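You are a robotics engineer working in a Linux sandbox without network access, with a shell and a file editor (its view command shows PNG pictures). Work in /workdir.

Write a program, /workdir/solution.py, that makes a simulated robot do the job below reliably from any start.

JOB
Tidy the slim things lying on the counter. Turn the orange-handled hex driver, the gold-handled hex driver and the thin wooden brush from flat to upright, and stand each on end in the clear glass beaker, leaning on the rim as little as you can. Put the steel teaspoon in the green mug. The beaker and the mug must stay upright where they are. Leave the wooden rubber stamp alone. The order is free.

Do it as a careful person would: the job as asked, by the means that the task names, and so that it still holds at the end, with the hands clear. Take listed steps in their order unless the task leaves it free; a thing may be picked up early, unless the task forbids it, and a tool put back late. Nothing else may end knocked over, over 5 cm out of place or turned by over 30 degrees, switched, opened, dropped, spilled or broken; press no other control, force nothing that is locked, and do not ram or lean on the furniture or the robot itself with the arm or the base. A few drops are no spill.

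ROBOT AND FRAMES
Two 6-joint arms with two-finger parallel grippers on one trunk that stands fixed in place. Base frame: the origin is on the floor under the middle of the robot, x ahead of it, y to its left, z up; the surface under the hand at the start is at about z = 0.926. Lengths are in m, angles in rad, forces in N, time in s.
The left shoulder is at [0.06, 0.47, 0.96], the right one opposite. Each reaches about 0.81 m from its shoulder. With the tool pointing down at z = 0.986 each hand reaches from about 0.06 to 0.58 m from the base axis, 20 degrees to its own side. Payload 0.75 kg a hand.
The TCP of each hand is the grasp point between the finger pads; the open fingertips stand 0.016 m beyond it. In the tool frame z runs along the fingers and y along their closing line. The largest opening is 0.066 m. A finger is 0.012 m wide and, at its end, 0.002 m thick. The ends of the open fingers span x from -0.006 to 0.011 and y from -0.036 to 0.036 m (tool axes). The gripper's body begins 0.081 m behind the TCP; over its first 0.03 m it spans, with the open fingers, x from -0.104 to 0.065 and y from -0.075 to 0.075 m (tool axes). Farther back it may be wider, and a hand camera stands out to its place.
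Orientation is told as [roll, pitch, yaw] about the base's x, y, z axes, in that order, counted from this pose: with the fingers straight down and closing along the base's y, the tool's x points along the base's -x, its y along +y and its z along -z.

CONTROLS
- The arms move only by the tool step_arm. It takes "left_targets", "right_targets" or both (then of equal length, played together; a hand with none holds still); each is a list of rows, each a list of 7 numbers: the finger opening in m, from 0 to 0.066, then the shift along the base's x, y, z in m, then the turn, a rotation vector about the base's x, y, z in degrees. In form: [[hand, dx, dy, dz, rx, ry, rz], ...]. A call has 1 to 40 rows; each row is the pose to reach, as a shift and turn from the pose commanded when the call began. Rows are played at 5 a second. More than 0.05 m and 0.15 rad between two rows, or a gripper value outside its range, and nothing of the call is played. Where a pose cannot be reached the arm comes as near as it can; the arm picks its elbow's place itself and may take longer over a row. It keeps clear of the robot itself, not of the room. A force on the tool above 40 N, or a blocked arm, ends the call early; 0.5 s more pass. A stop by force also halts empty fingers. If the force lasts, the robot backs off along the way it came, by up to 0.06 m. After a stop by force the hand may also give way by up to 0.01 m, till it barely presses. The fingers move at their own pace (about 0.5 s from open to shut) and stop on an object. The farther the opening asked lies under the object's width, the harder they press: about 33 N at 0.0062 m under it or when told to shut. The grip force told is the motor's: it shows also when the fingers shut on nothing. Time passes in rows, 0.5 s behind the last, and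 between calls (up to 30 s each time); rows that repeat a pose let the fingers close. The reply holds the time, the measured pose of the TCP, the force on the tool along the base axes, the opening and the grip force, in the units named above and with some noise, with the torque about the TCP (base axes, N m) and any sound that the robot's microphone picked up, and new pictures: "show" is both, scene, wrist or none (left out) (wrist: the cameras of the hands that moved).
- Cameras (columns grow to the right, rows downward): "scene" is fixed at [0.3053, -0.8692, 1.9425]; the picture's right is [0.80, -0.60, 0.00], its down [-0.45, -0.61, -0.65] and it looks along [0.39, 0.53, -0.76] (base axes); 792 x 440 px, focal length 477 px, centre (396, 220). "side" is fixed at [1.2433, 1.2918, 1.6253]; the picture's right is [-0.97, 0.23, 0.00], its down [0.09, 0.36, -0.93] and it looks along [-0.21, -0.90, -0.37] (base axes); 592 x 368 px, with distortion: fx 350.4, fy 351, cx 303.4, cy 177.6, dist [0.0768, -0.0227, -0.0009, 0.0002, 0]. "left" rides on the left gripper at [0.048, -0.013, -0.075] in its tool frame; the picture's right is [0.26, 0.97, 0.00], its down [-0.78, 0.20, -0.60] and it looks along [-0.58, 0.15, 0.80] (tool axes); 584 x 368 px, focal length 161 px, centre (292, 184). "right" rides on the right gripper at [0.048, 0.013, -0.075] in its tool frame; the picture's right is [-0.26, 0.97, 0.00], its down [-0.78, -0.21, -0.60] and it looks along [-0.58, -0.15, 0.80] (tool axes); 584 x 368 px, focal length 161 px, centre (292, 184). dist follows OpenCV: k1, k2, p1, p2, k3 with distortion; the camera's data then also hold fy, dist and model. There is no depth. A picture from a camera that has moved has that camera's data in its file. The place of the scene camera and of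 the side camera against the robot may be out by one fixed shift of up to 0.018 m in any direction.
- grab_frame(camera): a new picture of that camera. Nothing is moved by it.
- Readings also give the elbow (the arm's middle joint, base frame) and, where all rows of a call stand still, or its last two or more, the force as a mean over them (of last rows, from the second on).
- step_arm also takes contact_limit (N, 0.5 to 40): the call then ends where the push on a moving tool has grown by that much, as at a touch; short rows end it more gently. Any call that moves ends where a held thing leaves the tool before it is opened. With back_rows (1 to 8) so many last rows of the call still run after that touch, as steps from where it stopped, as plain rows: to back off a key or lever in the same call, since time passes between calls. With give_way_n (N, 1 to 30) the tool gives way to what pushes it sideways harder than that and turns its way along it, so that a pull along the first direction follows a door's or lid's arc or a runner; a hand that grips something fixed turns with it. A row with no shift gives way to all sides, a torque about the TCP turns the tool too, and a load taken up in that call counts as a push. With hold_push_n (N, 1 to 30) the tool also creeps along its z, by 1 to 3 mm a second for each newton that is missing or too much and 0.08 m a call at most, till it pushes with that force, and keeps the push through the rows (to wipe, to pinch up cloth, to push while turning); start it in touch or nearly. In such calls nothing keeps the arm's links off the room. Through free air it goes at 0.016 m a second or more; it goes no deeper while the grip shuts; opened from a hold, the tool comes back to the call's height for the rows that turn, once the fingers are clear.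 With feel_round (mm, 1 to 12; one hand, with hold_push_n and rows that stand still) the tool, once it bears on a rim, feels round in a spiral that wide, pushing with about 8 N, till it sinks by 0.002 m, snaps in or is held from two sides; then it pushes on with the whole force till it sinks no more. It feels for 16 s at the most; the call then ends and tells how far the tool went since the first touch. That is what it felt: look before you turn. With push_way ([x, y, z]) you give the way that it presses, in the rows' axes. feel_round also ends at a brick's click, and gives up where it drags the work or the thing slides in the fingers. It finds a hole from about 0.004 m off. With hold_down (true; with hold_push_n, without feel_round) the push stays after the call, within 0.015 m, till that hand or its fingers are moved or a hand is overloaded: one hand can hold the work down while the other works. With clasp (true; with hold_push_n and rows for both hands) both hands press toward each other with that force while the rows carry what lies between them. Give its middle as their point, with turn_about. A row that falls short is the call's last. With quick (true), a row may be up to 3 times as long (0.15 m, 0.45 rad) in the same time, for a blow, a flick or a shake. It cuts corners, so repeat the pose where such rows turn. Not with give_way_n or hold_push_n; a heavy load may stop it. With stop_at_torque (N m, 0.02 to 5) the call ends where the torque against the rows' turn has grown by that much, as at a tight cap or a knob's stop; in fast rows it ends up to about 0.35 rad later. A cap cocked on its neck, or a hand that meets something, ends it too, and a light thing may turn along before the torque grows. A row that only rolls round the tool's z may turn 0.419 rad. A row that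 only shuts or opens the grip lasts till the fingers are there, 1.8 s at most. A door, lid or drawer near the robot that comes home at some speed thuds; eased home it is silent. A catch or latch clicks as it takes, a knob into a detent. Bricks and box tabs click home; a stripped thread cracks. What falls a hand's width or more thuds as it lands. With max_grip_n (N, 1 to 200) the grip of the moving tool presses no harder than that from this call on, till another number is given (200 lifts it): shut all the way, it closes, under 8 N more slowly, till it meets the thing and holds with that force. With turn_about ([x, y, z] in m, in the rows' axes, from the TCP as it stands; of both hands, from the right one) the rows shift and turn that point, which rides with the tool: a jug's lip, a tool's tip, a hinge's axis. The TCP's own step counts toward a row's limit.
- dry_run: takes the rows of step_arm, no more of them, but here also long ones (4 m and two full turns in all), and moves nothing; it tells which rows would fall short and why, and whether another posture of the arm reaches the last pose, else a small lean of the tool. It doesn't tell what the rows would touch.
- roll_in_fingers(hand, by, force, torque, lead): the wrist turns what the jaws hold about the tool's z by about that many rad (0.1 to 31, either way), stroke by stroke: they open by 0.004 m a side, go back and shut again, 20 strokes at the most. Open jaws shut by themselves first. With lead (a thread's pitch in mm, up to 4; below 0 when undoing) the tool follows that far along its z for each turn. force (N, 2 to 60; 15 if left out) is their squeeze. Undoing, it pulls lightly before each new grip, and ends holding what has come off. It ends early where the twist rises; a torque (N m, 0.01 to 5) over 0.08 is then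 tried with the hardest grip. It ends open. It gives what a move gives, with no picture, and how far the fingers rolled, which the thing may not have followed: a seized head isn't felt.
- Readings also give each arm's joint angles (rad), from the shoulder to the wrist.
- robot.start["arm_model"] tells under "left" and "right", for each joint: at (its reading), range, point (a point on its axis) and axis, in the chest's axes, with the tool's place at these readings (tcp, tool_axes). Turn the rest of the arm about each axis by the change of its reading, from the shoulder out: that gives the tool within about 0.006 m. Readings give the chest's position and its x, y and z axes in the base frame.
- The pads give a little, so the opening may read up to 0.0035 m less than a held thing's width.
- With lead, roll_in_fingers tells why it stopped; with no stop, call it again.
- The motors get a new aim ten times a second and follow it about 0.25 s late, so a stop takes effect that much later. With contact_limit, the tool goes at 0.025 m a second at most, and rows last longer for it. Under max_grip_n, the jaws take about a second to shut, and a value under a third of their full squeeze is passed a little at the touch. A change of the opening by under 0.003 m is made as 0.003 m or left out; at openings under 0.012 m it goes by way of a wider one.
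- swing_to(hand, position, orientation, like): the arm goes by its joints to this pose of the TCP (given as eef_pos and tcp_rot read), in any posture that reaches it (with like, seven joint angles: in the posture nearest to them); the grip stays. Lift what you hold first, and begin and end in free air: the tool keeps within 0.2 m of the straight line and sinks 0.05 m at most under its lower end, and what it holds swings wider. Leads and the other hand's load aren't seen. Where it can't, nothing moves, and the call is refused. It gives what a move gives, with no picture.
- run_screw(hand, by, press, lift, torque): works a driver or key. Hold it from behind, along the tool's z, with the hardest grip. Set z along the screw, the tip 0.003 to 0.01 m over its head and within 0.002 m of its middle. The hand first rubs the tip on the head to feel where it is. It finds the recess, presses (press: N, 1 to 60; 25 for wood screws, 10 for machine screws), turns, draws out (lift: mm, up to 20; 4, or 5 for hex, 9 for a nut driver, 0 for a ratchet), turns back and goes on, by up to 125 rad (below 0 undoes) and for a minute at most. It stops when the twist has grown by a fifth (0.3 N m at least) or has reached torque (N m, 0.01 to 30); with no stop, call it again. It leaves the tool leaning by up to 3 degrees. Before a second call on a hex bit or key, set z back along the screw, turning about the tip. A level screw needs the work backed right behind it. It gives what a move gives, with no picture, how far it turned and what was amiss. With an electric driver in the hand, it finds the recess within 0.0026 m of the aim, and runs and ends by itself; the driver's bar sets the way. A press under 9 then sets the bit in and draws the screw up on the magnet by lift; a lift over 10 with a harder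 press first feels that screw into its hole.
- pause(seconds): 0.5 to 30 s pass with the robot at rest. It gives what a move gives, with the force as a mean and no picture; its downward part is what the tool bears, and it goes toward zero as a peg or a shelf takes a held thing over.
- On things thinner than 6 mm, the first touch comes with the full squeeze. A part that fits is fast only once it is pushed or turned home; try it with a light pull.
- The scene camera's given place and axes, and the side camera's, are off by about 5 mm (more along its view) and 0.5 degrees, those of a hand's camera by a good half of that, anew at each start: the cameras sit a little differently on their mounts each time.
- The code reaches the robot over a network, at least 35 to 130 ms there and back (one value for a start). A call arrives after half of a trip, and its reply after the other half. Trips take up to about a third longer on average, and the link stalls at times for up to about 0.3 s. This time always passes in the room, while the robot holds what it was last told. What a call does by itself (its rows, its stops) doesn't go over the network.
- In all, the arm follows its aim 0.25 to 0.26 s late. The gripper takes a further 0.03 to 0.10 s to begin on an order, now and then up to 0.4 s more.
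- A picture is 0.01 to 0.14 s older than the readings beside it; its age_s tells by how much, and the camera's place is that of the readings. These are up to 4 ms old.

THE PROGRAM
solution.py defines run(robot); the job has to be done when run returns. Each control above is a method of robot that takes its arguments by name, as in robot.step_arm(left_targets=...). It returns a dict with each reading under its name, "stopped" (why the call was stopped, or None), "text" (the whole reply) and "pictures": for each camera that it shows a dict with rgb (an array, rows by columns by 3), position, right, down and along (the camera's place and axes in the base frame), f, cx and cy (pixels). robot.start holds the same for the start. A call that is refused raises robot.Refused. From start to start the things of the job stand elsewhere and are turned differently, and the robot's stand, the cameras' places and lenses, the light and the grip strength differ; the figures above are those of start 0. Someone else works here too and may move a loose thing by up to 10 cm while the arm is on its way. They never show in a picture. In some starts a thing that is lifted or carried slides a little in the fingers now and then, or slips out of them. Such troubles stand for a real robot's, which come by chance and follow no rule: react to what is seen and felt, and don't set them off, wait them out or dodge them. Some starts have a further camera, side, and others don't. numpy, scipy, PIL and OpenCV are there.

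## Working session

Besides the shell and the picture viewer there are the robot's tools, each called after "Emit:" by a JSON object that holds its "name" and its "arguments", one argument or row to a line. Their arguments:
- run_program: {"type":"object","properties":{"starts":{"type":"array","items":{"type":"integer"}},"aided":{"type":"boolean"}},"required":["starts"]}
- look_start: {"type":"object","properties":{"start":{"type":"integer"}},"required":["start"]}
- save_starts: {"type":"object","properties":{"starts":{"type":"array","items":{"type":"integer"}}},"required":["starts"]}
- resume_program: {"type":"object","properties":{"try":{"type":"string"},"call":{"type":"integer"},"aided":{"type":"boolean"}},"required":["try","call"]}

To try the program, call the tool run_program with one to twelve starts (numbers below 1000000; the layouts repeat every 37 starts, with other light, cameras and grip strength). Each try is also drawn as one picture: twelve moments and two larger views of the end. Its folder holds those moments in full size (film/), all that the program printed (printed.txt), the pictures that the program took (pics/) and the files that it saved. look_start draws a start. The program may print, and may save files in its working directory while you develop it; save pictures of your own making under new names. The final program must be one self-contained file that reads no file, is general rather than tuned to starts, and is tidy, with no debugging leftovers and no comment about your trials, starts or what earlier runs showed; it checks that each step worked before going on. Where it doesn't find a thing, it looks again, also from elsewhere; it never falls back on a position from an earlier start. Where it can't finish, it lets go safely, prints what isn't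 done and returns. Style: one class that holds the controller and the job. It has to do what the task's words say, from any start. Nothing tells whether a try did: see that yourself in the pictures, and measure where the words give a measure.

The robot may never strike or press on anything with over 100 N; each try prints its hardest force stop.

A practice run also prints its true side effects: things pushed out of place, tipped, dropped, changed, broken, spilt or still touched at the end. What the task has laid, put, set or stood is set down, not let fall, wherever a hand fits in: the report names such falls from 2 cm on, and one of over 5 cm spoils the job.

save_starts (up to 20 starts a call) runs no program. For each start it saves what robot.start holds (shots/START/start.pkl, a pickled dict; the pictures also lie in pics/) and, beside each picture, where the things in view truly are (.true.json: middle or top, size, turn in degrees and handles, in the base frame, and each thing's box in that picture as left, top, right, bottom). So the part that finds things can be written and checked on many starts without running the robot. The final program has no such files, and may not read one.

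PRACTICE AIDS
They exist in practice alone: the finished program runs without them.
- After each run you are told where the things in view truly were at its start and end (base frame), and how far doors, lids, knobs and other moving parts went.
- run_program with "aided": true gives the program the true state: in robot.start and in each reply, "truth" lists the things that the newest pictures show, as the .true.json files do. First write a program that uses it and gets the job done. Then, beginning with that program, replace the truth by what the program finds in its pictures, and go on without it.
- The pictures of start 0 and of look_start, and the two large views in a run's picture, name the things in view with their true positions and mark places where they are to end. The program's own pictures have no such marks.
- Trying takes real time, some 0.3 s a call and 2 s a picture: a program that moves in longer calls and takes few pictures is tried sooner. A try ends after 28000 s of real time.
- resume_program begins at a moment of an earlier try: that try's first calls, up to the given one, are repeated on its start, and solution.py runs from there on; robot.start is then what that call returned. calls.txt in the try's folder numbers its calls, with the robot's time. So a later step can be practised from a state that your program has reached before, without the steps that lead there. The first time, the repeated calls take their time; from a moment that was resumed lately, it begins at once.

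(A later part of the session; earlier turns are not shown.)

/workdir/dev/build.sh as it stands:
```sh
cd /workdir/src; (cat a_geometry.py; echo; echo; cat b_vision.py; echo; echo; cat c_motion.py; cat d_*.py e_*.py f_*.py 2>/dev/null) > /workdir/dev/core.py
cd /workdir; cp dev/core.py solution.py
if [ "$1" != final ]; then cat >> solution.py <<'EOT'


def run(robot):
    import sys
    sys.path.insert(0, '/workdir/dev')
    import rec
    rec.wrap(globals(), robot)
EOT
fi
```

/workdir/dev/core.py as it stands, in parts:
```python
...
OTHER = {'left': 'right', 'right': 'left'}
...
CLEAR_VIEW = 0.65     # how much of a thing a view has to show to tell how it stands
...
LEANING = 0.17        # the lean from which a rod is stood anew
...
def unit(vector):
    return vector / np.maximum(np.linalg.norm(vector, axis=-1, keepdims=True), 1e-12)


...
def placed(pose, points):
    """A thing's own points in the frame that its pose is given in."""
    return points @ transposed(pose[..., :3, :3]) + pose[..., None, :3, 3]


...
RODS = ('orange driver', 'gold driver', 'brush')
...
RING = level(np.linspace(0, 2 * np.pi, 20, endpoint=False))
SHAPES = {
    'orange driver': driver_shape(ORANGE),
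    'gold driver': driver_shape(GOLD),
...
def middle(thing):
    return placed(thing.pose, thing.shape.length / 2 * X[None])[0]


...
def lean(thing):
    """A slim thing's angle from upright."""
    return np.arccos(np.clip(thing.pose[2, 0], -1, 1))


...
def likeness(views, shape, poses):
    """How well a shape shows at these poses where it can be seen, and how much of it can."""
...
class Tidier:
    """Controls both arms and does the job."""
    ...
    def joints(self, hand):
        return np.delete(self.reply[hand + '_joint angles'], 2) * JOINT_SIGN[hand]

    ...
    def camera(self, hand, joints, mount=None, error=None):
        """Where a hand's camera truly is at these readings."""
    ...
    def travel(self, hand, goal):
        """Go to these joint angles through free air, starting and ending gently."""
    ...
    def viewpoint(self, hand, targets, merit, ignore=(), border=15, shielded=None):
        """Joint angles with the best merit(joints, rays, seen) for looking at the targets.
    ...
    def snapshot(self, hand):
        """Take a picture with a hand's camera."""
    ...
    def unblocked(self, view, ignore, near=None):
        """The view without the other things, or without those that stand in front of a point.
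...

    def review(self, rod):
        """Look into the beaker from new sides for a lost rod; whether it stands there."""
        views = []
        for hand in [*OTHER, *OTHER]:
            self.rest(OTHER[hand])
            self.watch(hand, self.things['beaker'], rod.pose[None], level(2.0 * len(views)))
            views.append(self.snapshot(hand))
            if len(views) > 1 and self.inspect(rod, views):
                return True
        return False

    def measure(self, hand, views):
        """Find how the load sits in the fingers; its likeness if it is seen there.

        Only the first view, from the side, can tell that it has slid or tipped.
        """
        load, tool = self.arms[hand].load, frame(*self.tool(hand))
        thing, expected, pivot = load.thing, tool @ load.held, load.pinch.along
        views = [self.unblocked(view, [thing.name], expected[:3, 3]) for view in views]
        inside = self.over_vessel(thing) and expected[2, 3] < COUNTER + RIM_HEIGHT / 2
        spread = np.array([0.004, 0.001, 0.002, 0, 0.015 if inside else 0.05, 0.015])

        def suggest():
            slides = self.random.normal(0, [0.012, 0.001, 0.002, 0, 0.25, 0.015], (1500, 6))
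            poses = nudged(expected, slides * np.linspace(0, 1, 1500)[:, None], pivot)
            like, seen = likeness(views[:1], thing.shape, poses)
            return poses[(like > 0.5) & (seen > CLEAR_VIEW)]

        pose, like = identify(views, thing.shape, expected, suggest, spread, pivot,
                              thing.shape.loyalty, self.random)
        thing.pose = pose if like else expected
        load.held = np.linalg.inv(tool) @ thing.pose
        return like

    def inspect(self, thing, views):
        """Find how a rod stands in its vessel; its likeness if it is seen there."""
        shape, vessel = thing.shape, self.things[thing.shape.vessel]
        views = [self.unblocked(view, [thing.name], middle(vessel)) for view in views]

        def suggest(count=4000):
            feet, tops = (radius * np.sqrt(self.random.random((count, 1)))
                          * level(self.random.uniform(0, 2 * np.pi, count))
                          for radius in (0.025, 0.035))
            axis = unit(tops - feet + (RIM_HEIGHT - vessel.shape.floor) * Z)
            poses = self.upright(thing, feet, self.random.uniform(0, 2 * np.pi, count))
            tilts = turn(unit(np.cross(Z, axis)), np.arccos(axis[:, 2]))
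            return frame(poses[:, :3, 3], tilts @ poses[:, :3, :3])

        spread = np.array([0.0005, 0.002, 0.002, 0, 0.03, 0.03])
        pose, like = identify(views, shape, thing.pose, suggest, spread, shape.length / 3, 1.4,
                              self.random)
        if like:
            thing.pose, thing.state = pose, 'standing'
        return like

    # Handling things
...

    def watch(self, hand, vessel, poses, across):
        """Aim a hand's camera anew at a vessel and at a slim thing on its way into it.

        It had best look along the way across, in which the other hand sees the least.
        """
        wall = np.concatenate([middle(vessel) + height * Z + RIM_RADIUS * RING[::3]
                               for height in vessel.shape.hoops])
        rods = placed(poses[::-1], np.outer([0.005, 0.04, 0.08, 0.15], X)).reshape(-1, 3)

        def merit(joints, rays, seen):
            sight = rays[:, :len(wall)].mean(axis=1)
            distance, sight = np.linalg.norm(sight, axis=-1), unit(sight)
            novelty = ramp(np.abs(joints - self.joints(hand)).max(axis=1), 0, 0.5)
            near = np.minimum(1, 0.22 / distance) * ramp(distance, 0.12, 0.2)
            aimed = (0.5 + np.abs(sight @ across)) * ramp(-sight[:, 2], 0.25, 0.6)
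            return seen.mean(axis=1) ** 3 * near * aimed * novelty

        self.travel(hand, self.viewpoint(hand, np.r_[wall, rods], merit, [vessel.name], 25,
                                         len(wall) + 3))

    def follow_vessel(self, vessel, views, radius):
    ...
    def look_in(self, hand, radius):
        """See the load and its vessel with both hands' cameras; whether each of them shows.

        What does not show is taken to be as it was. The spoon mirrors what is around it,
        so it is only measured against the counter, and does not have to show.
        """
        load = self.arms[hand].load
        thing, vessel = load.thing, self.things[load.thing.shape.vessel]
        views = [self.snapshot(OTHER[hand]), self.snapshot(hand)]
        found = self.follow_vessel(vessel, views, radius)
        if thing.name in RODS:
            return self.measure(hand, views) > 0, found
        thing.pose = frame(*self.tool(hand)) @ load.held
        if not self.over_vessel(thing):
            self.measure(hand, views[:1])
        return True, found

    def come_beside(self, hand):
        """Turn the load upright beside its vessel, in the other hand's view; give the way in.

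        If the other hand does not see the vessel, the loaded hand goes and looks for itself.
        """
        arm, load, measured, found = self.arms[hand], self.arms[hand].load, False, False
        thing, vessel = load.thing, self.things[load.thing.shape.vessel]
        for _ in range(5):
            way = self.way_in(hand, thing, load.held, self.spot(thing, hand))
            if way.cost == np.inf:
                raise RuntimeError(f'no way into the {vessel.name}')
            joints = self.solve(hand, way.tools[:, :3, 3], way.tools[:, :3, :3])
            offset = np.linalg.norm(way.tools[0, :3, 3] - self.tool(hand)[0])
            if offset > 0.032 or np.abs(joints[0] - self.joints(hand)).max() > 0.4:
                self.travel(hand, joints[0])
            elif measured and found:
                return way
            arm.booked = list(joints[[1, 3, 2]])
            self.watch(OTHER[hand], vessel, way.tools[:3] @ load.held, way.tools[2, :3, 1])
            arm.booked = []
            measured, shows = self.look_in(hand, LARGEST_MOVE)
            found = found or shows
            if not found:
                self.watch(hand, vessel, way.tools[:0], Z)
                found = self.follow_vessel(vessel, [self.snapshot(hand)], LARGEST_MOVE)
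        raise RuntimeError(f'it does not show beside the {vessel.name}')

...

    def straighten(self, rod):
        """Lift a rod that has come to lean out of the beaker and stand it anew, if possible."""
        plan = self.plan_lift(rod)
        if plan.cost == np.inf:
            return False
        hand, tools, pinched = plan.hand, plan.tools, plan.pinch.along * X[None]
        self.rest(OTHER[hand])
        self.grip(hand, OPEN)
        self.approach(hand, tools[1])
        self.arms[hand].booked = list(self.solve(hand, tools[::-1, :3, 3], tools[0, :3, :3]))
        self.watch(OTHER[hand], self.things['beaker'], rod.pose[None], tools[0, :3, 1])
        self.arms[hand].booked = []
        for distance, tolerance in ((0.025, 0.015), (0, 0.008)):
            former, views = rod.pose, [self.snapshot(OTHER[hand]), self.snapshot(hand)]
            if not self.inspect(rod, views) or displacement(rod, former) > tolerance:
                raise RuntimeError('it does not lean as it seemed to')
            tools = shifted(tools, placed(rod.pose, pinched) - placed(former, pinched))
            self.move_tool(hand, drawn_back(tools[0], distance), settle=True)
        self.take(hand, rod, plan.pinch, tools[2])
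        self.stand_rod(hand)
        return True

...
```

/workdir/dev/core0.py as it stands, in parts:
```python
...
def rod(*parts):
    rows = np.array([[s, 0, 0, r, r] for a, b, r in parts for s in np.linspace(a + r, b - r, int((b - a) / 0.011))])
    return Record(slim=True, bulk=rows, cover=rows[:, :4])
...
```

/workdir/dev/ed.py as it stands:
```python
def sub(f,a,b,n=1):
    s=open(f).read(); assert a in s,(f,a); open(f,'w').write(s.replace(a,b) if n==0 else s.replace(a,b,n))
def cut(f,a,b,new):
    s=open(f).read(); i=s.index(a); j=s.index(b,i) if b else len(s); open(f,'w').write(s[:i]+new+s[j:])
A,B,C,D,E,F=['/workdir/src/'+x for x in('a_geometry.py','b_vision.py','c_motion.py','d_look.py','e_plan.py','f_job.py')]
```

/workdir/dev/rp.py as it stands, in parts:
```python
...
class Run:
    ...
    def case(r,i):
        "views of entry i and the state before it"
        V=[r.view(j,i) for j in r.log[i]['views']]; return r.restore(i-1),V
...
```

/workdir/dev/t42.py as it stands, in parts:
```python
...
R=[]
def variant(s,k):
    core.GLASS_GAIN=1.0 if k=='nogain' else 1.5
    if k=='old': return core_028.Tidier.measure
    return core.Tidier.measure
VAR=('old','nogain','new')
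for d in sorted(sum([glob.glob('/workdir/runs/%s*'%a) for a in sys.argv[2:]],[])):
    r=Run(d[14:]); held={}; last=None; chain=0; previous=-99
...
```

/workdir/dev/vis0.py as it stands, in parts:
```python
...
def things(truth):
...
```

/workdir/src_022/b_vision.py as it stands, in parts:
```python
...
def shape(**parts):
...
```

View /workdir/dev/a.png

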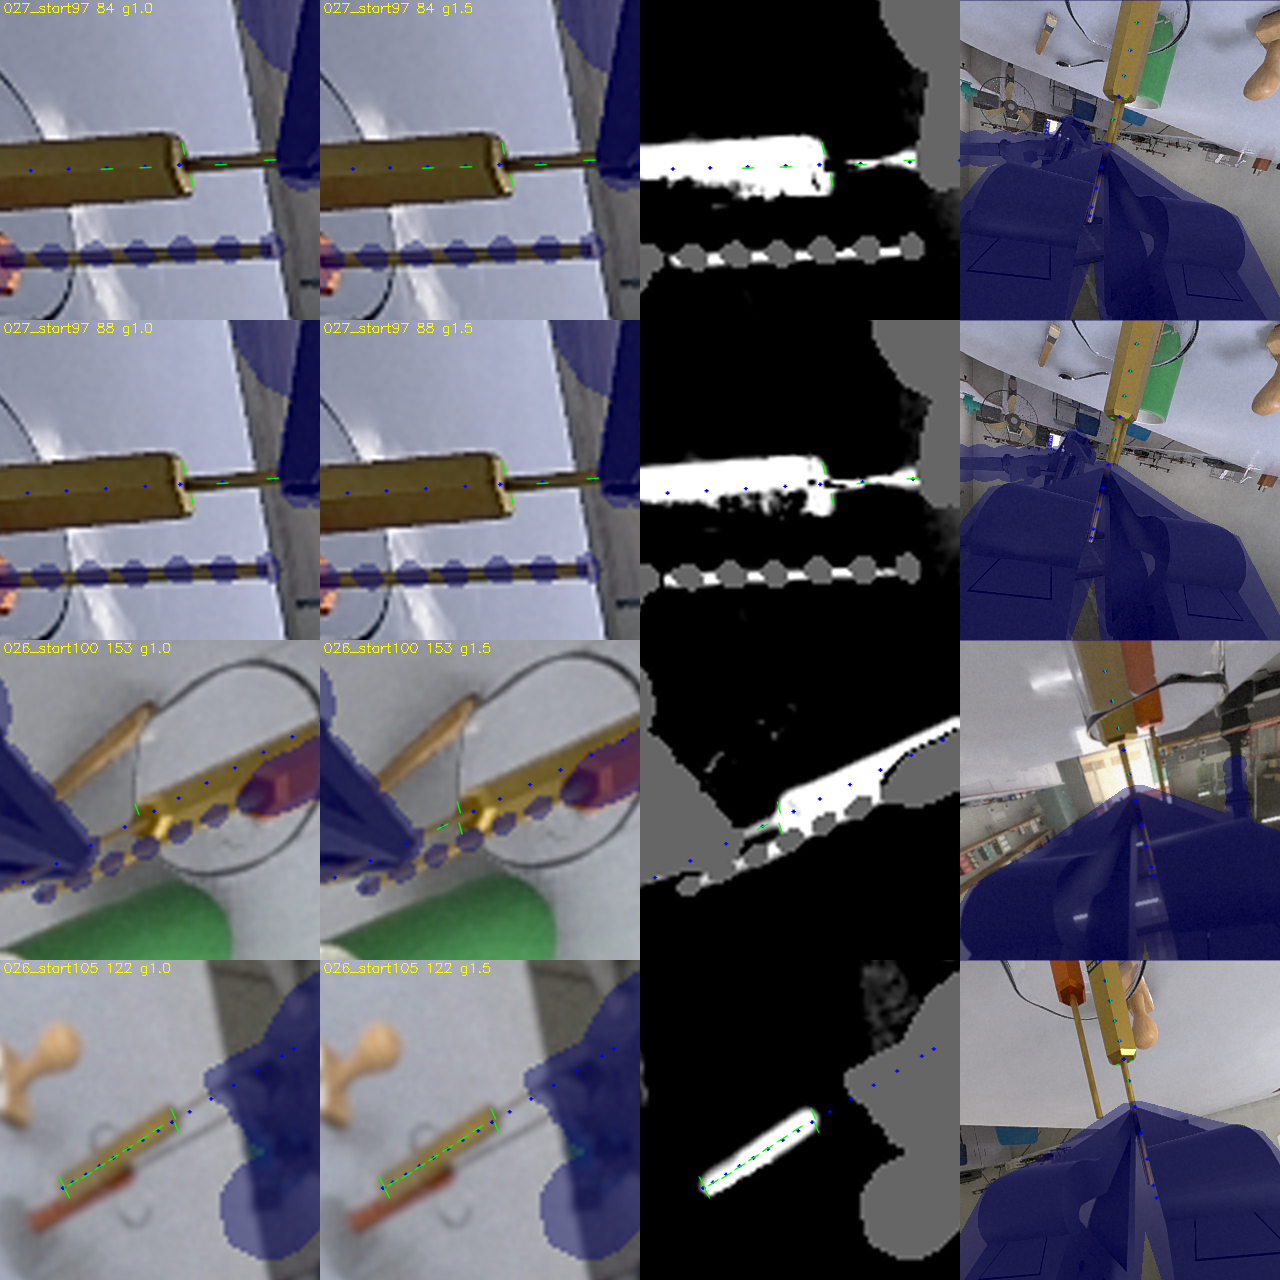

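```bash
cd /workdir/dev; python - <<'EOF'
s=open('t42.py').read()
a=s.index('def variant'); b=s.index('for d in sorted')
s=s[:a]+'''import inspect as I, textwrap
src=textwrap.dedent(I.getsource(core.Tidier.measure))
def var(*subs):
    t=src
    for a,b in subs: assert a in t,a; t=t.replace(a,b)
    ns=dict(vars(core)); exec(t,ns); return ns['measure']
FN=dict(new=var(),f115=var(('like > 0.5','like > max(0.5, 1.15 * like[:200].max())')),f13=var(('like > 0.5','like > max(0.5, 1.3 * like[:200].max())')),
        loy=var(('thing.shape.loyalty','1.25 if inside else thing.shape.loyalty')))
VAR=tuple(FN)
def variant(s,k): return FN[k]
'''+s[b:]
open('t42.py','w').write(s)
EOF
(OMP_NUM_THREADS=1 timeout 570 python t42.py m1.pkl 024 025 &  OMP_NUM_THREADS=1 timeout 570 python t42.py m2.pkl 026 027 029; wait); python t43.py m1.pkl m2.pkl
```

```text
orange driver over
   new    n 124 marks 6.9 few 0 like 0.93 zero 0 wl10 0.81| dpitch med 0.20 p90 0.60 max 2.1| dfoot med 1.3 p90 2.6 max 5.7 | true lean err mean 0.50 max 1.9
   f115   n 124 marks 6.9 few 0 like 0.92 zero 0 wl10 0.81| dpitch med 0.20 p90 0.62 max 2.1| dfoot med 1.3 p90 2.5 max 5.7 | true lean err mean 0.50 max 1.9
   f13    n 124 marks 6.9 few 0 like 0.92 zero 0 wl10 0.81| dpitch med 0.20 p90 0.62 max 2.1| dfoot med 1.3 p90 2.5 max 5.7 | true lean err mean 0.50 max 1.9
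   loy    n 124 marks 6.9 few 0 like 0.93 zero 0 wl10 0.81| dpitch med 0.20 p90 0.60 max 2.1| dfoot med 1.3 p90 2.6 max 5.7 | true lean err mean 0.50 max 1.9
orange driver mid
   new    n 102 marks 6.9 few 0 like 0.89 zero 0 wl10 0.72| dpitch med 0.14 p90 0.56 max 2.6| dfoot med 1.2 p90 3.1 max 7.4 | true lean err mean 0.46 max 1.7
   f115   n 102 marks 6.9 few 0 like 0.89 zero 0 wl10 0.71| dpitch med 0.14 p90 0.53 max 3.4| dfoot med 1.1 p90 2.8 max 9.6 | true lean err mean 0.39 max 1.2
   f13    n 102 marks 6.9 few 0 like 0.89 zero 0 wl10 0.71| dpitch med 0.14 p90 0.53 max 3.4| dfoot med 1.1 p90 2.8 max 9.6 | true lean err mean 0.39 max 1.2
   loy    n 102 marks 6.9 few 0 like 0.89 zero 0 wl10 0.72| dpitch med 0.14 p90 0.56 max 2.6| dfoot med 1.2 p90 3.1 max 7.4 | true lean err mean 0.46 max 1.7
orange driver low
   new    n 125 marks 6.2 few 3 like 0.80 zero 1 wl10 0.62| dpitch med 0.15 p90 0.50 max 1.6| dfoot med 1.2 p90 2.4 max 4.1 | true lean err mean 0.54 max 1.9
   f115   n 125 marks 6.2 few 3 like 0.81 zero 0 wl10 0.62| dpitch med 0.15 p90 0.50 max 1.6| dfoot med 1.2 p90 2.4 max 4.1 | true lean err mean 0.46 max 1.0
   f13    n 125 marks 6.2 few 3 like 0.81 zero 0 wl10 0.62| dpitch med 0.15 p90 0.50 max 1.6| dfoot med 1.2 p90 2.4 max 4.1 | true lean err mean 0.46 max 1.0
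   loy    n 125 marks 6.2 few 3 like 0.80 zero 1 wl10 0.62| dpitch med 0.15 p90 0.50 max 1.6| dfoot med 1.2 p90 2.4 max 4.1 | true lean err mean 0.54 max 1.9
gold driver over
   new    n 127 marks 6.8 few 0 like 0.92 zero 0 wl10 0.78| dpitch med 0.28 p90 0.87 max 1.9| dfoot med 1.4 p90 2.8 max 5.1 | true lean err mean 0.46 max 1.8
   f115   n 127 marks 6.8 few 0 like 0.92 zero 0 wl10 0.78| dpitch med 0.27 p90 0.70 max 1.9| dfoot med 1.4 p90 2.8 max 4.3 | true lean err mean 0.45 max 1.8
   f13    n 127 marks 6.8 few 0 like 0.92 zero 0 wl10 0.78| dpitch med 0.27 p90 0.70 max 1.9| dfoot med 1.4 p90 2.8 max 4.3 | true lean err mean 0.45 max 1.8
   loy    n 127 marks 6.8 few 0 like 0.92 zero 0 wl10 0.78| dpitch med 0.28 p90 0.87 max 1.9| dfoot med 1.4 p90 2.8 max 5.1 | true lean err mean 0.46 max 1.8
gold driver mid
   new    n 103 marks 5.2 few 25 like 0.87 zero 0 wl10 0.69| dpitch med 0.33 p90 1.38 max 5.7| dfoot med 1.5 p90 3.8 max 13.3 | true lean err mean 0.69 max 3.6
   f115   n 103 marks 5.2 few 25 like 0.87 zero 0 wl10 0.70| dpitch med 0.34 p90 1.21 max 5.8| dfoot med 1.4 p90 3.3 max 13.9 | true lean err mean 0.58 max 1.7
   f13    n 103 marks 5.2 few 25 like 0.87 zero 0 wl10 0.70| dpitch med 0.34 p90 1.21 max 5.8| dfoot med 1.4 p90 3.3 max 13.9 | true lean err mean 0.58 max 1.7
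   loy    n 103 marks 5.2 few 25 like 0.87 zero 0 wl10 0.69| dpitch med 0.33 p90 1.38 max 5.7| dfoot med 1.5 p90 3.8 max 13.3 | true lean err mean 0.69 max 3.6
gold driver low
   new    n 141 marks 4.2 few 43 like 0.84 zero 0 wl10 0.60| dpitch med 0.18 p90 0.63 max 5.4| dfoot med 1.5 p90 2.4 max 12.7 | true lean err mean 0.77 max 3.8
   f115   n 141 marks 4.2 few 43 like 0.83 zero 0 wl10 0.61| dpitch med 0.17 p90 0.50 max 1.3| dfoot med 1.4 p90 2.3 max 3.7 | true lean err mean 0.60 max 1.5
   f13    n 141 marks 4.2 few 43 like 0.83 zero 0 wl10 0.61| dpitch med 0.17 p90 0.50 max 1.3| dfoot med 1.4 p90 2.3 max 3.7 | true lean err mean 0.60 max 1.5
   loy    n 141 marks 4.2 few 43 like 0.83 zero 0 wl10 0.60| dpitch med 0.18 p90 0.52 max 1.3| dfoot med 1.5 p90 2.4 max 3.4 | true lean err mean 0.66 max 3.0
brush over
   new    n 119 marks 5.9 few 1 like 0.95 zero 0 wl10 0.90| dpitch med 0.23 p90 0.99 max 6.7| dfoot med 1.6 p90 2.8 max 17.4 | true lean err mean 0.53 max 2.9
   f115   n 119 marks 5.9 few 1 like 0.95 zero 0 wl10 0.90| dpitch med 0.23 p90 0.87 max 6.7| dfoot med 1.6 p90 2.8 max 17.4 | true lean err mean 0.53 max 3.5
   f13    n 119 marks 5.9 few 1 like 0.95 zero 0 wl10 0.90| dpitch med 0.23 p90 0.87 max 6.7| dfoot med 1.6 p90 2.8 max 17.4 | true lean err mean 0.53 max 3.5
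   loy    n 119 marks 5.9 few 1 like 0.95 zero 0 wl10 0.90| dpitch med 0.23 p90 0.99 max 6.7| dfoot med 1.6 p90 2.8 max 17.4 | true lean err mean 0.53 max 2.9
brush mid
   new    n 90 marks 5.7 few 0 like 0.94 zero 0 wl10 0.88| dpitch med 0.15 p90 0.49 max 1.3| dfoot med 1.4 p90 2.5 max 5.7 | true lean err mean 0.54 max 1.7
   f115   n 90 marks 5.7 few 0 like 0.94 zero 0 wl10 0.88| dpitch med 0.15 p90 0.49 max 1.3| dfoot med 1.4 p90 2.5 max 5.7 | true lean err mean 0.55 max 1.7
   f13    n 90 marks 5.7 few 0 like 0.94 zero 0 wl10 0.88| dpitch med 0.15 p90 0.49 max 1.3| dfoot med 1.4 p90 2.5 max 5.7 | true lean err mean 0.55 max 1.7
   loy    n 90 marks 5.7 few 0 like 0.94 zero 0 wl10 0.88| dpitch med 0.15 p90 0.49 max 1.3| dfoot med 1.4 p90 2.5 max 5.7 | true lean err mean 0.54 max 1.7
brush low
   new    n 131 marks 4.5 few 32 like 0.87 zero 0 wl10 0.64| dpitch med 0.24 p90 1.14 max 2.0| dfoot med 1.8 p90 4.6 max 12.7 | true lean err mean 0.51 max 1.2
   f115   n 131 marks 4.5 few 32 like 0.86 zero 0 wl10 0.63| dpitch med 0.25 p90 1.14 max 2.0| dfoot med 1.8 p90 4.2 max 7.7 | true lean err mean 0.52 max 1.2
   f13    n 131 marks 4.5 few 32 like 0.86 zero 0 wl10 0.63| dpitch med 0.25 p90 1.12 max 2.0| dfoot med 1.8 p90 4.2 max 9.4 | true lean err mean 0.52 max 1.2
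   loy    n 131 marks 4.5 few 32 like 0.87 zero 0 wl10 0.63| dpitch med 0.24 p90 1.12 max 2.0| dfoot med 1.7 p90 4.1 max 7.0 | true lean err mean 0.52 max 1.2
spoon over
   new    n 50 marks 2.9 few 22 like 0.21 zero 30 wl10 0.13| dpitch med 0.00 p90 0.00 max 0.0| dfoot med 0.0 p90 0.0 max 0.0 | true lean err mean 2.26 max 22.2
   f115   n 50 marks 2.9 few 22 like 0.21 zero 30 wl10 0.13| dpitch med 0.00 p90 0.00 max 0.0| dfoot med 0.0 p90 0.0 max 0.0 | true lean err mean 2.26 max 22.2
   f13    n 50 marks 2.9 few 22 like 0.21 zero 30 wl10 0.13| dpitch med 0.00 p90 0.00 max 0.0| dfoot med 0.0 p90 0.0 max 0.0 | true lean err mean 2.26 max 22.2
   loy    n 50 marks 2.9 few 22 like 0.21 zero 30 wl10 0.13| dpitch med 0.00 p90 0.00 max 0.0| dfoot med 0.0 p90 0.0 max 0.0 | true lean err mean 2.26 max 22.2
026_start100 153 gold driver z 19 [14.6 17.1 17.1 19.5] [0.5, 0.73, 0.73, 0.62] [3.8, 1.5, 1.5, 1.0]
026_start100 158 gold driver z 8 [14.5 17.  17.  19.2] [0.53, 0.51, 0.51, 0.5] [2.8, 0.4, 0.4, 2.0]
026_start105 122 gold driver z 56 [38.9 33.1 33.1 38.9] [0.83, 0.84, 0.84, 0.83] [-3.6, -1.7, -1.7, -3.6]
026_start105 127 gold driver z 17 [38.7 33.1 33.1 38.7] [0.81, 0.85, 0.85, 0.81] [-3.0, -1.1, -1.1, -3.0]
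026_start105 132 gold driver z 9 [38.7 33.2 33.2 38.7] [0.77, 0.84, 0.84, 0.77] [-0.9, -1.4, -1.4, -0.9]
026_start105 164 brush z 110 [-1.8  1.9  1.9 -1.8] [0.67, 0.7, 0.7, 0.67] [0.9, 1.0, 1.0, 0.9]
027_start97 84 gold driver z 52 [22.6 17.3 17.3 22.6] [0.81, 0.86, 0.86, 0.81] [nan, nan, nan, nan]
027_start97 88 gold driver z 54 [25.2 18.  18.  25.2] [0.85, 0.84, 0.84, 0.85] [nan, nan, nan, nan]
027_start97 92 gold driver z 15 [20.6 18.  18.  25.2] [0.7, 0.71, 0.71, 0.57] [nan, nan, nan, nan]
027_start97 96 gold driver z 18 [20.6 18.1 18.1 25. ] [0.77, 0.74, 0.74, 0.55] [nan, nan, nan, nan]
027_start97 100 gold driver z 6 [20.6 18.3 18.3 24.8] [0.58, 0.62, 0.62, 0.55] [nan, nan, nan, nan]
```

```bash
cd /workdir; PYTHONPATH=dev python - <<'EOF'
from ed import *
sub(F, """            return poses[(like > 0.5) & (seen > CLEAR_VIEW)]
""", """            return poses[(like > max(0.5, 1.2 * like[:200].max())) & (seen > CLEAR_VIEW)]
""")
sub(F, """        Only the first view, from the side, can tell that it has slid or tipped.
""", """        To be taken as slid or tipped, it has to show much better so in the first, sideways view.
""")
s=open(F).read()
a=s.index("    def review(self, rod):"); b=s.index("    def measure(self")
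s=s[:a]+'''    def clear_view(self, hand, rod, anew):
        """A view of a rod in the beaker; the hand goes to a new side if its place is hidden."""
        beaker, other = self.things['beaker'], OTHER[hand]
        if not anew:
            view = self.snapshot(hand)
            seen = likeness([self.unblocked(view, [rod.name], middle(beaker))], rod.shape, rod.pose)
            distance = np.linalg.norm(view.camera.eye - middle(beaker))
            if seen[1] > CLEAR_VIEW and distance < beaker.shape.sight:
                return view
        sight = middle(beaker) - self.camera(other, self.joints(other)).eye
        self.watch(hand, rod, rod.pose[None], unit(np.cross(Z, sight)))
        return self.snapshot(hand)

    def review(self, rod):
        """Look into the beaker with both hands, again if need be; whether a rod stands there."""
        return any(self.inspect(rod, [self.clear_view(hand, rod, anew) for hand in OTHER])
                   for anew in (False, True, True))

'''+s[b:]
open(F,'w').write(s)
sub(F, """        \"\"\"Find how a rod stands in its vessel; its likeness if it is seen there.\"\"\"
""", """        \"\"\"Find how a rod stands in its vessel; whether it shows, with no view against it.\"\"\"
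""")
sub(F, """        if like:
            thing.pose, thing.state = pose, 'standing'
        return like
""", """        verdicts = [likeness([view], shape, pose) for view in views]
        if not like or any(shown < 0.3 and seen > 0.45 for shown, seen in verdicts):
            return False
        thing.pose, thing.state = pose, 'standing'
        return True
""")
sub(F, """    def watch(self, hand, vessel, poses, across):
        \"\"\"Aim a hand's camera anew at a vessel and at a slim thing on its way into it.

        It had best look along the way across, in which the other hand sees the least.
        \"\"\"
""", """    def watch(self, hand, thing, poses, across):
        \"\"\"Aim a hand's camera anew at a vessel and at a slim thing's poses on its way into it.

        Nothing is to hide the last pose. The camera had best look along the way across,
        in which the other hand sees the least.
        \"\"\"
        vessel = self.things[thing.shape.vessel]
""")
sub(F, """        rods = placed(poses[::-1], np.outer([0.005, 0.04, 0.08, 0.15], X)).reshape(-1, 3)
""", """        sleeve = placed(poses[-1:], SLEEVE).reshape(-1, 3)
        rods = placed(poses, np.outer([0.005, 0.04, 0.08, 0.15], X)).reshape(-1, 3)
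""")
sub(F, "seen.mean(axis=1) ** 3 * near", "seen.mean(axis=1) ** 4 * near")
sub(F, """        self.travel(hand, self.viewpoint(hand, np.r_[wall, rods], merit, [vessel.name], 25,
                                         len(wall) + 3))
""", """        self.travel(hand, self.viewpoint(hand, np.r_[wall, sleeve, rods], merit,
                                         [vessel.name, thing.name], 25, len(wall) + len(sleeve)))
""")
sub(B, """SHAPES = {
""", """SLEEVE = np.array([[along, *(0.009 * out[:2])] for along in (0.02, 0.06) for out in RING[::5]])
SHAPES = {
""")
sub(F, "self.watch(OTHER[hand], vessel, way.tools[:3]", "self.watch(OTHER[hand], thing, way.tools[:3]")
sub(F, "self.watch(hand, vessel, way.tools[:0], Z)", "self.watch(hand, thing, way.tools[:0], Z)")
sub(F, "self.watch(OTHER[hand], self.things['beaker'], rod.pose[None]", "self.watch(OTHER[hand], rod, rod.pose[None]")
s=open(F).read()
a=s.index("        views = [self.snapshot(OTHER[hand]), self.snapshot(hand)]\n        if not self.inspect(rod, views):\n            rod.state = 'lost'"); b=s.index("    def straighten(self")
s=s[:a]+'''        for other in sorted(map(self.things.get, RODS), key=lambda other: other is not rod):
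            if other.state == 'standing':
                former = other.pose
                if not self.review(other):
                    other.state = 'lost'
                elif lean(other) < LEANING:
                    other.pose = former

'''+s[b:]
open(F,'w').write(s)
EOF
sh dev/build.sh; awk 'length>100' dev/core.py; grep -n "watch(" src/*.py; cd dev; cat > t45.py <<'EOF'
"offline: would the straighten inspections of 026 still pass; and what viewpoints does review choose"
from rp import *
for d in sorted(glob.glob('/workdir/runs/026*')):
    r=Run(d[14:])
    for i,e in enumerate(r.log):
        if e['kind']=='inspect' and 'straighten' in r.log[e['views'][0]]['where']:
            s,V=r.case(i); t=s.things[e['name']]; ok=s.inspect(t,V); U=[s.unblocked(v,[t.name],middle(s.things['beaker'])) for v in V]
            print(d[14:],i,t.name,bool(e['ok']),ok,'lean %.0f'%np.degrees(lean(t)),[np.round(likeness([u],t.shape,t.pose),2) for u in U])
EOF
OMP_NUM_THREADS=1 python t45.py
```

```text
src/f_job.py:66:        self.watch(hand, rod, rod.pose[None], unit(np.cross(Z, sight)))
src/f_job.py:229:    def watch(self, hand, thing, poses, across):
src/f_job.py:298:            self.watch(OTHER[hand], thing, way.tools[:3] @ load.held, way.tools[2, :3, 1])
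src/f_job.py:303:                self.watch(hand, thing, way.tools[:0], Z)
src/f_job.py:362:        self.watch(OTHER[hand], rod, rod.pose[None], tools[0, :3, 1])
026_start100 113 gold driver True True lean 31 [array([0.87, 0.67]), array([0.84, 0.68])]
026_start100 116 gold driver True True lean 31 [array([0.88, 0.67]), array([0.81, 0.55])]
026_start100 161 gold driver True True lean 1 [array([0.73, 0.41]), array([0.71, 0.61])]
026_start101 64 orange driver True True lean 31 [array([0.68, 1.  ]), array([0.87, 0.79])]
026_start101 67 orange driver True True lean 32 [array([0.69, 1.  ]), array([0.87, 0.72])]
026_start101 94 orange driver True True lean 0 [array([0.87, 1.  ]), array([0.89, 0.61])]
026_start102 57 orange driver True True lean 25 [array([0.85, 1.  ]), array([0.95, 0.79])]
026_start102 60 orange driver True True lean 25 [array([0.85, 1.  ]), array([0.91, 0.72])]
026_start102 88 orange driver True True lean 1 [array([0.91, 1.  ]), array([0.74, 0.55])]
026_start103 61 orange driver True True lean 33 [array([0.86, 0.96]), array([0.9 , 0.72])]
026_start103 64 orange driver True True lean 33 [array([0.89, 0.96]), array([0.86, 0.65])]
026_start103 91 orange driver True True lean 0 [array([0.93, 1.  ]), array([0.86, 0.55])]
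026_start105 138 gold driver False True lean 18 [array([0.8, 1. ]), array([0.51, 0.55])]
026_start105 141 gold driver True True lean 17 [array([0.77, 1.  ]), array([0.51, 0.48])]
026_start105 144 gold driver True False lean 16 [array([0.75, 1.  ]), array([0.29, 0.35])]
026_start105 147 gold driver False True lean 28 [array([0.71, 1.  ]), array([0.52, 0.61])]
026_start105 150 gold driver True False lean 17 [array([0.02, 1.  ]), array([0.19, 0.55])]
026_start108 57 orange driver True True lean 30 [array([0.82, 1.  ]), array([0.73, 0.65])]
026_start108 60 orange driver True True lean 30 [array([0.83, 0.93]), array([0.71, 0.59])]
026_start108 87 orange driver True True lean 1 [array([0.95, 1.  ]), array([0.85, 0.55])]
026_start109 136 gold driver True True lean 23 [array([0.88, 1.  ]), array([0.54, 0.92])]
026_start109 139 gold driver True True lean 23 [array([0.96, 1.  ]), array([0.39, 0.85])]
026_start109 176 gold driver True True lean 0 [array([1., 1.]), array([0.74, 0.76])]
026_start110 95 gold driver True True lean 11 [array([0.74, 0.96]), array([0.93, 0.75])]
026_start110 98 gold driver True True lean 11 [array([0.94, 1.  ]), array([0.88, 0.72])]
026_start110 101 gold driver True True lean 11 [array([0.95, 1.  ]), array([0.82, 0.65])]
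026_start110 137 gold driver True True lean 1 [array([0.83, 1.  ]), array([0.75, 0.48])]
026_start111 57 orange driver True True lean 20 [array([0.92, 1.  ]), array([0.79, 0.65])]
026_start111 60 orange driver True True lean 20 [array([0.89, 0.76]), array([0.87, 0.72])]
026_start111 87 orange driver True True lean 0 [array([0.86, 1.  ]), array([0.89, 0.61])]
```

```bash
cd /workdir && ls && cat dev/build.sh && cat dev/rec.py && wc -l src/*.py solution.py
```

```text
dev
pics
runs
shots
solution.py
src
src_018
src_019
src_020
src_022
src_023
src_024
src_025
src_027
src_028
src_old
start0
cd /workdir/src; (cat a_geometry.py; echo; echo; cat b_vision.py; echo; echo; cat c_motion.py; cat d_*.py e_*.py f_*.py 2>/dev/null) > /workdir/dev/core.py
cd /workdir; cp dev/core.py solution.py
if [ "$1" != final ]; then cat >> solution.py <<'EOT'


def run(robot):
    import sys
    sys.path.insert(0, '/workdir/dev')
    import rec
    rec.wrap(globals(), robot)
EOT
fi
"""development wrapper: logs calls, pictures and internal state"""
import pickle, copy, time, traceback, inspect, sys
import numpy as np
CAP=700; EXTRA=False; SAB=False
def wrap(ns, robot):
    T=ns['Tidier']; log=[]; calls=[]; clock={}; t00=time.time(); out=open('trace.txt','w')
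    class Proxy:
        start=robot.start; Refused=robot.Refused
        def __getattr__(self,name):
            def call(**k):
                if len(calls)>=CAP: raise KeyError('cap')
                t0=time.time()
                try: r=getattr(robot,name)(**k); c=clock.setdefault(name,[0,0.]); c[0]+=1; c[1]+=time.time()-t0
                except Exception as e:
                    calls.append((name,k,None,str(e))); raise
                calls.append((name,k,r,None)); return r
            return call
    def note(*a): print(len(calls),*a,file=out,flush=True)
    def state(s):
        return dict(arms={h:dict(error=a.error.copy(),shift=a.shift.copy(),load=None if not a.load else dict(name=a.load.thing.name,**{k:copy.deepcopy(v) for k,v in vars(a.load).items() if k!='thing'})) for h,a in s.arms.items()},
                    things={n:(t.state,None if t.pose is None else t.pose.copy()) for n,t in s.things.items()},reply={k:v for k,v in s.reply.items() if k!='pictures'})
    class D(T):
        def snapshot(s,hand):
            v=T.snapshot(s,hand); log.append(dict(kind='snap',call=len(calls)-1,hand=hand,where=[f.function for f in inspect.stack(0)[1:4]],**state(s))); v.index=len(log)-1; return v
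        def glide(s,hand,tcp,axes=None,**k):
            T.glide(s,hand,tcp,axes,**k); p,R=s.tool(hand)
            note('glide',hand,tcp.round(3),'err',((p-tcp)*1e3).round(1),'' if axes is None else np.degrees(ns['rotation_vector'](R@axes.T)).round(1),'tipz %.1f'%((p+R@ns['FINGERTIP'])[2]*1e3-926),'F',s.reply[hand+'_wrist_force'])
        def grip(s,hand,o):
            T.grip(s,hand,o); p,R=s.tool(hand); note('grip',hand,round(o,4),s.width(hand),'tipz %.1f'%((p+R@ns['FINGERTIP'])[2]*1e3-926))
        def let_go(s,hand,state):
            L=s.arms[hand].load; k=int(robot.start['pictures']['left']['rgb'].sum())
            if SAB and state=='standing' and L.thing.name==ns['RODS'][k%3] and not hasattr(s,'sab'):
                s.sab=True; tool=ns['frame'](*s.tool(hand)); foot=(tool@L.held)[:3,3]; Z=ns['Z']
                way=ns['level'](ns['heading'](s.things['beaker'].pose[:3,3]-foot)+np.random.default_rng(k).uniform(-0.5,0.5))
                R=ns['turn'](np.cross(Z,way),0.24); note('SABOTAGE',L.thing.name)
                s.glide(hand,foot+R@(tool[:3,3]-foot)+0.001*Z,R@tool[:3,:3],step=0.004)
            T.let_go(s,hand,state)
        def plan_lift(s,rod):
            p=T.plan_lift(s,rod); note('plan_lift',rod.name,np.degrees(ns['lean'](rod)).round(1),p.cost,*([p.hand,p.pinch.along] if np.isfinite(p.cost) else [])); print(len(calls),'lift',rod.name,np.degrees(ns['lean'](rod)).round(1),round(p.cost,1)); return p
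        def plan(s,thing):
            p=T.plan(s,thing)
            if np.isfinite(p.cost):
                R=p.pinch.tool[:3,:3]; note('plan',thing.name,p.hand,'%.1f s%.0f p%.0f r%.0f'%(p.cost,p.pinch.along*1e3,np.degrees(np.arcsin(-R[0,2])),np.degrees(np.arctan2(R[1,2],-R[2,2]))),'flip'*int(R[0,0]>0),'shift'*p.shift_first)
            return p
    for fn in ('locate','measure','inspect'):
        def make(fn):
            def f(s,a,views,*r):
                ok=getattr(T,fn)(s,a,views,*r); t=s.arms[a].load.thing if fn=='measure' else a
                like=np.ravel(getattr(ns['identify'],'log',[]))
                log.append(dict(kind=fn,name=t.name,ok=ok,views=[v.index for v in views],like=like,args=r,**state(s)))
                extra=''
                if fn=='measure':
                    L=s.arms[a].load; g=np.linalg.inv(L.held)@np.r_[ns['FINGERTIP'],1]; extra='tip in thing %s pitch %.1f yaw %.1f'%((g[:3]*1e3).round(1),np.degrees(np.arcsin(-L.held[2,0])),np.degrees(L.held[1,0]))
                    V=s.things[t.shape.vessel]; extra+=' foot %s lean %s'%(((t.pose[:3,3]-V.pose[:3,3])*1e3).round(1),np.degrees(t.pose[:2,0]).round(1))
                elif fn=='inspect' and ok: extra='foot %s lean %s'%(((t.pose[:3,3]-s.things[t.shape.vessel].pose[:3,3])*1e3).round(1),np.degrees(t.pose[:2,0]).round(1))
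                elif t.pose is not None: extra='%s %s'%(t.pose[:3,3].round(4),t.pose[:3,0].round(3))
                note('#%d'%(len(log)-1),fn,t.name,bool(ok),np.round(like,2),extra); return ok
            return f
        setattr(D,fn,make(fn))
    ns['print']=lambda *a:(note('PRINT',*a),print(len(calls),str(' '.join(a))[:150]))
    import os
    if robot.start['time']>1 and os.path.exists('/workdir/dev/resume.txt'):
        name,idx=open('/workdir/dev/resume.txt').read().split(); P=pickle.load(open('/workdir/runs/%s/log.pkl'%name,'rb')); e=P['log'][int(idx)]
        Proxy.start=P['start']; s=D(Proxy()); s.reply=robot.start; s.surveyed=True
        for n,(st,p) in e['things'].items(): s.things[n].state=st; s.things[n].pose=p
        for h,a in e['arms'].items(): s.arms[h].error=a['error']; s.arms[h].shift=a['shift']; s.arms[h].opening=min(0.066,s.width(h))
        first=[x for x in P['log'] if x['kind']=='locate' and x['name']=='spoon' and len(x['views'])>10][0]
        s.footprints=[p for n,(st,q) in first['things'].items() if q is not None for p in ns['placed'](q,np.outer([0,ns['SHAPES'][n].length],[1,0,0]))[:,:2]]
    else: s=D(Proxy())
    try:
        s.work()
        if EXTRA and len(calls)<420:
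            old={n:s.things[n].pose.copy() for n in ('beaker','mug')}; note('EXTRA')
            for n in old: s.things[n].state='lost'
            s.persist('extra',s.finish); print('refound',[(n,s.things[n].state,((s.things[n].pose-p)[:2,3]*1e3).round(1).tolist()) for n,p in old.items()])
    except Exception as e: traceback.print_exc(file=out); print('CRASH',repr(e),traceback.extract_tb(e.__traceback__)[-1][1:3])
    finally:
        log.append(dict(kind='end',**state(s))); out.flush()
        print('leans',[(t.name[:3],t.state[:5],round(float(np.degrees(ns['lean'](t))),1)) for t in s.things.values() if t.shape.length and t.pose is not None])
        import resource; note('clock',{k:(v[0],round(v[1])) for k,v in clock.items()},'wall',round(time.time()-t00),'cpu',round(time.process_time()),'sim',s.reply['time'],'rss',resource.getrusage(0).ru_maxrss>>10,'began',time.strftime('%X',time.localtime(t00)))
        pickle.dump(dict(log=log,calls=calls,start=Proxy.start),open('log.pkl','wb'))
   209 src/a_geometry.py
   422 src/b_vision.py
   376 src/c_motion.py
   246 src/d_look.py
   239 src/e_plan.py
   468 src/f_job.py
  1971 solution.py
  3931 total
```

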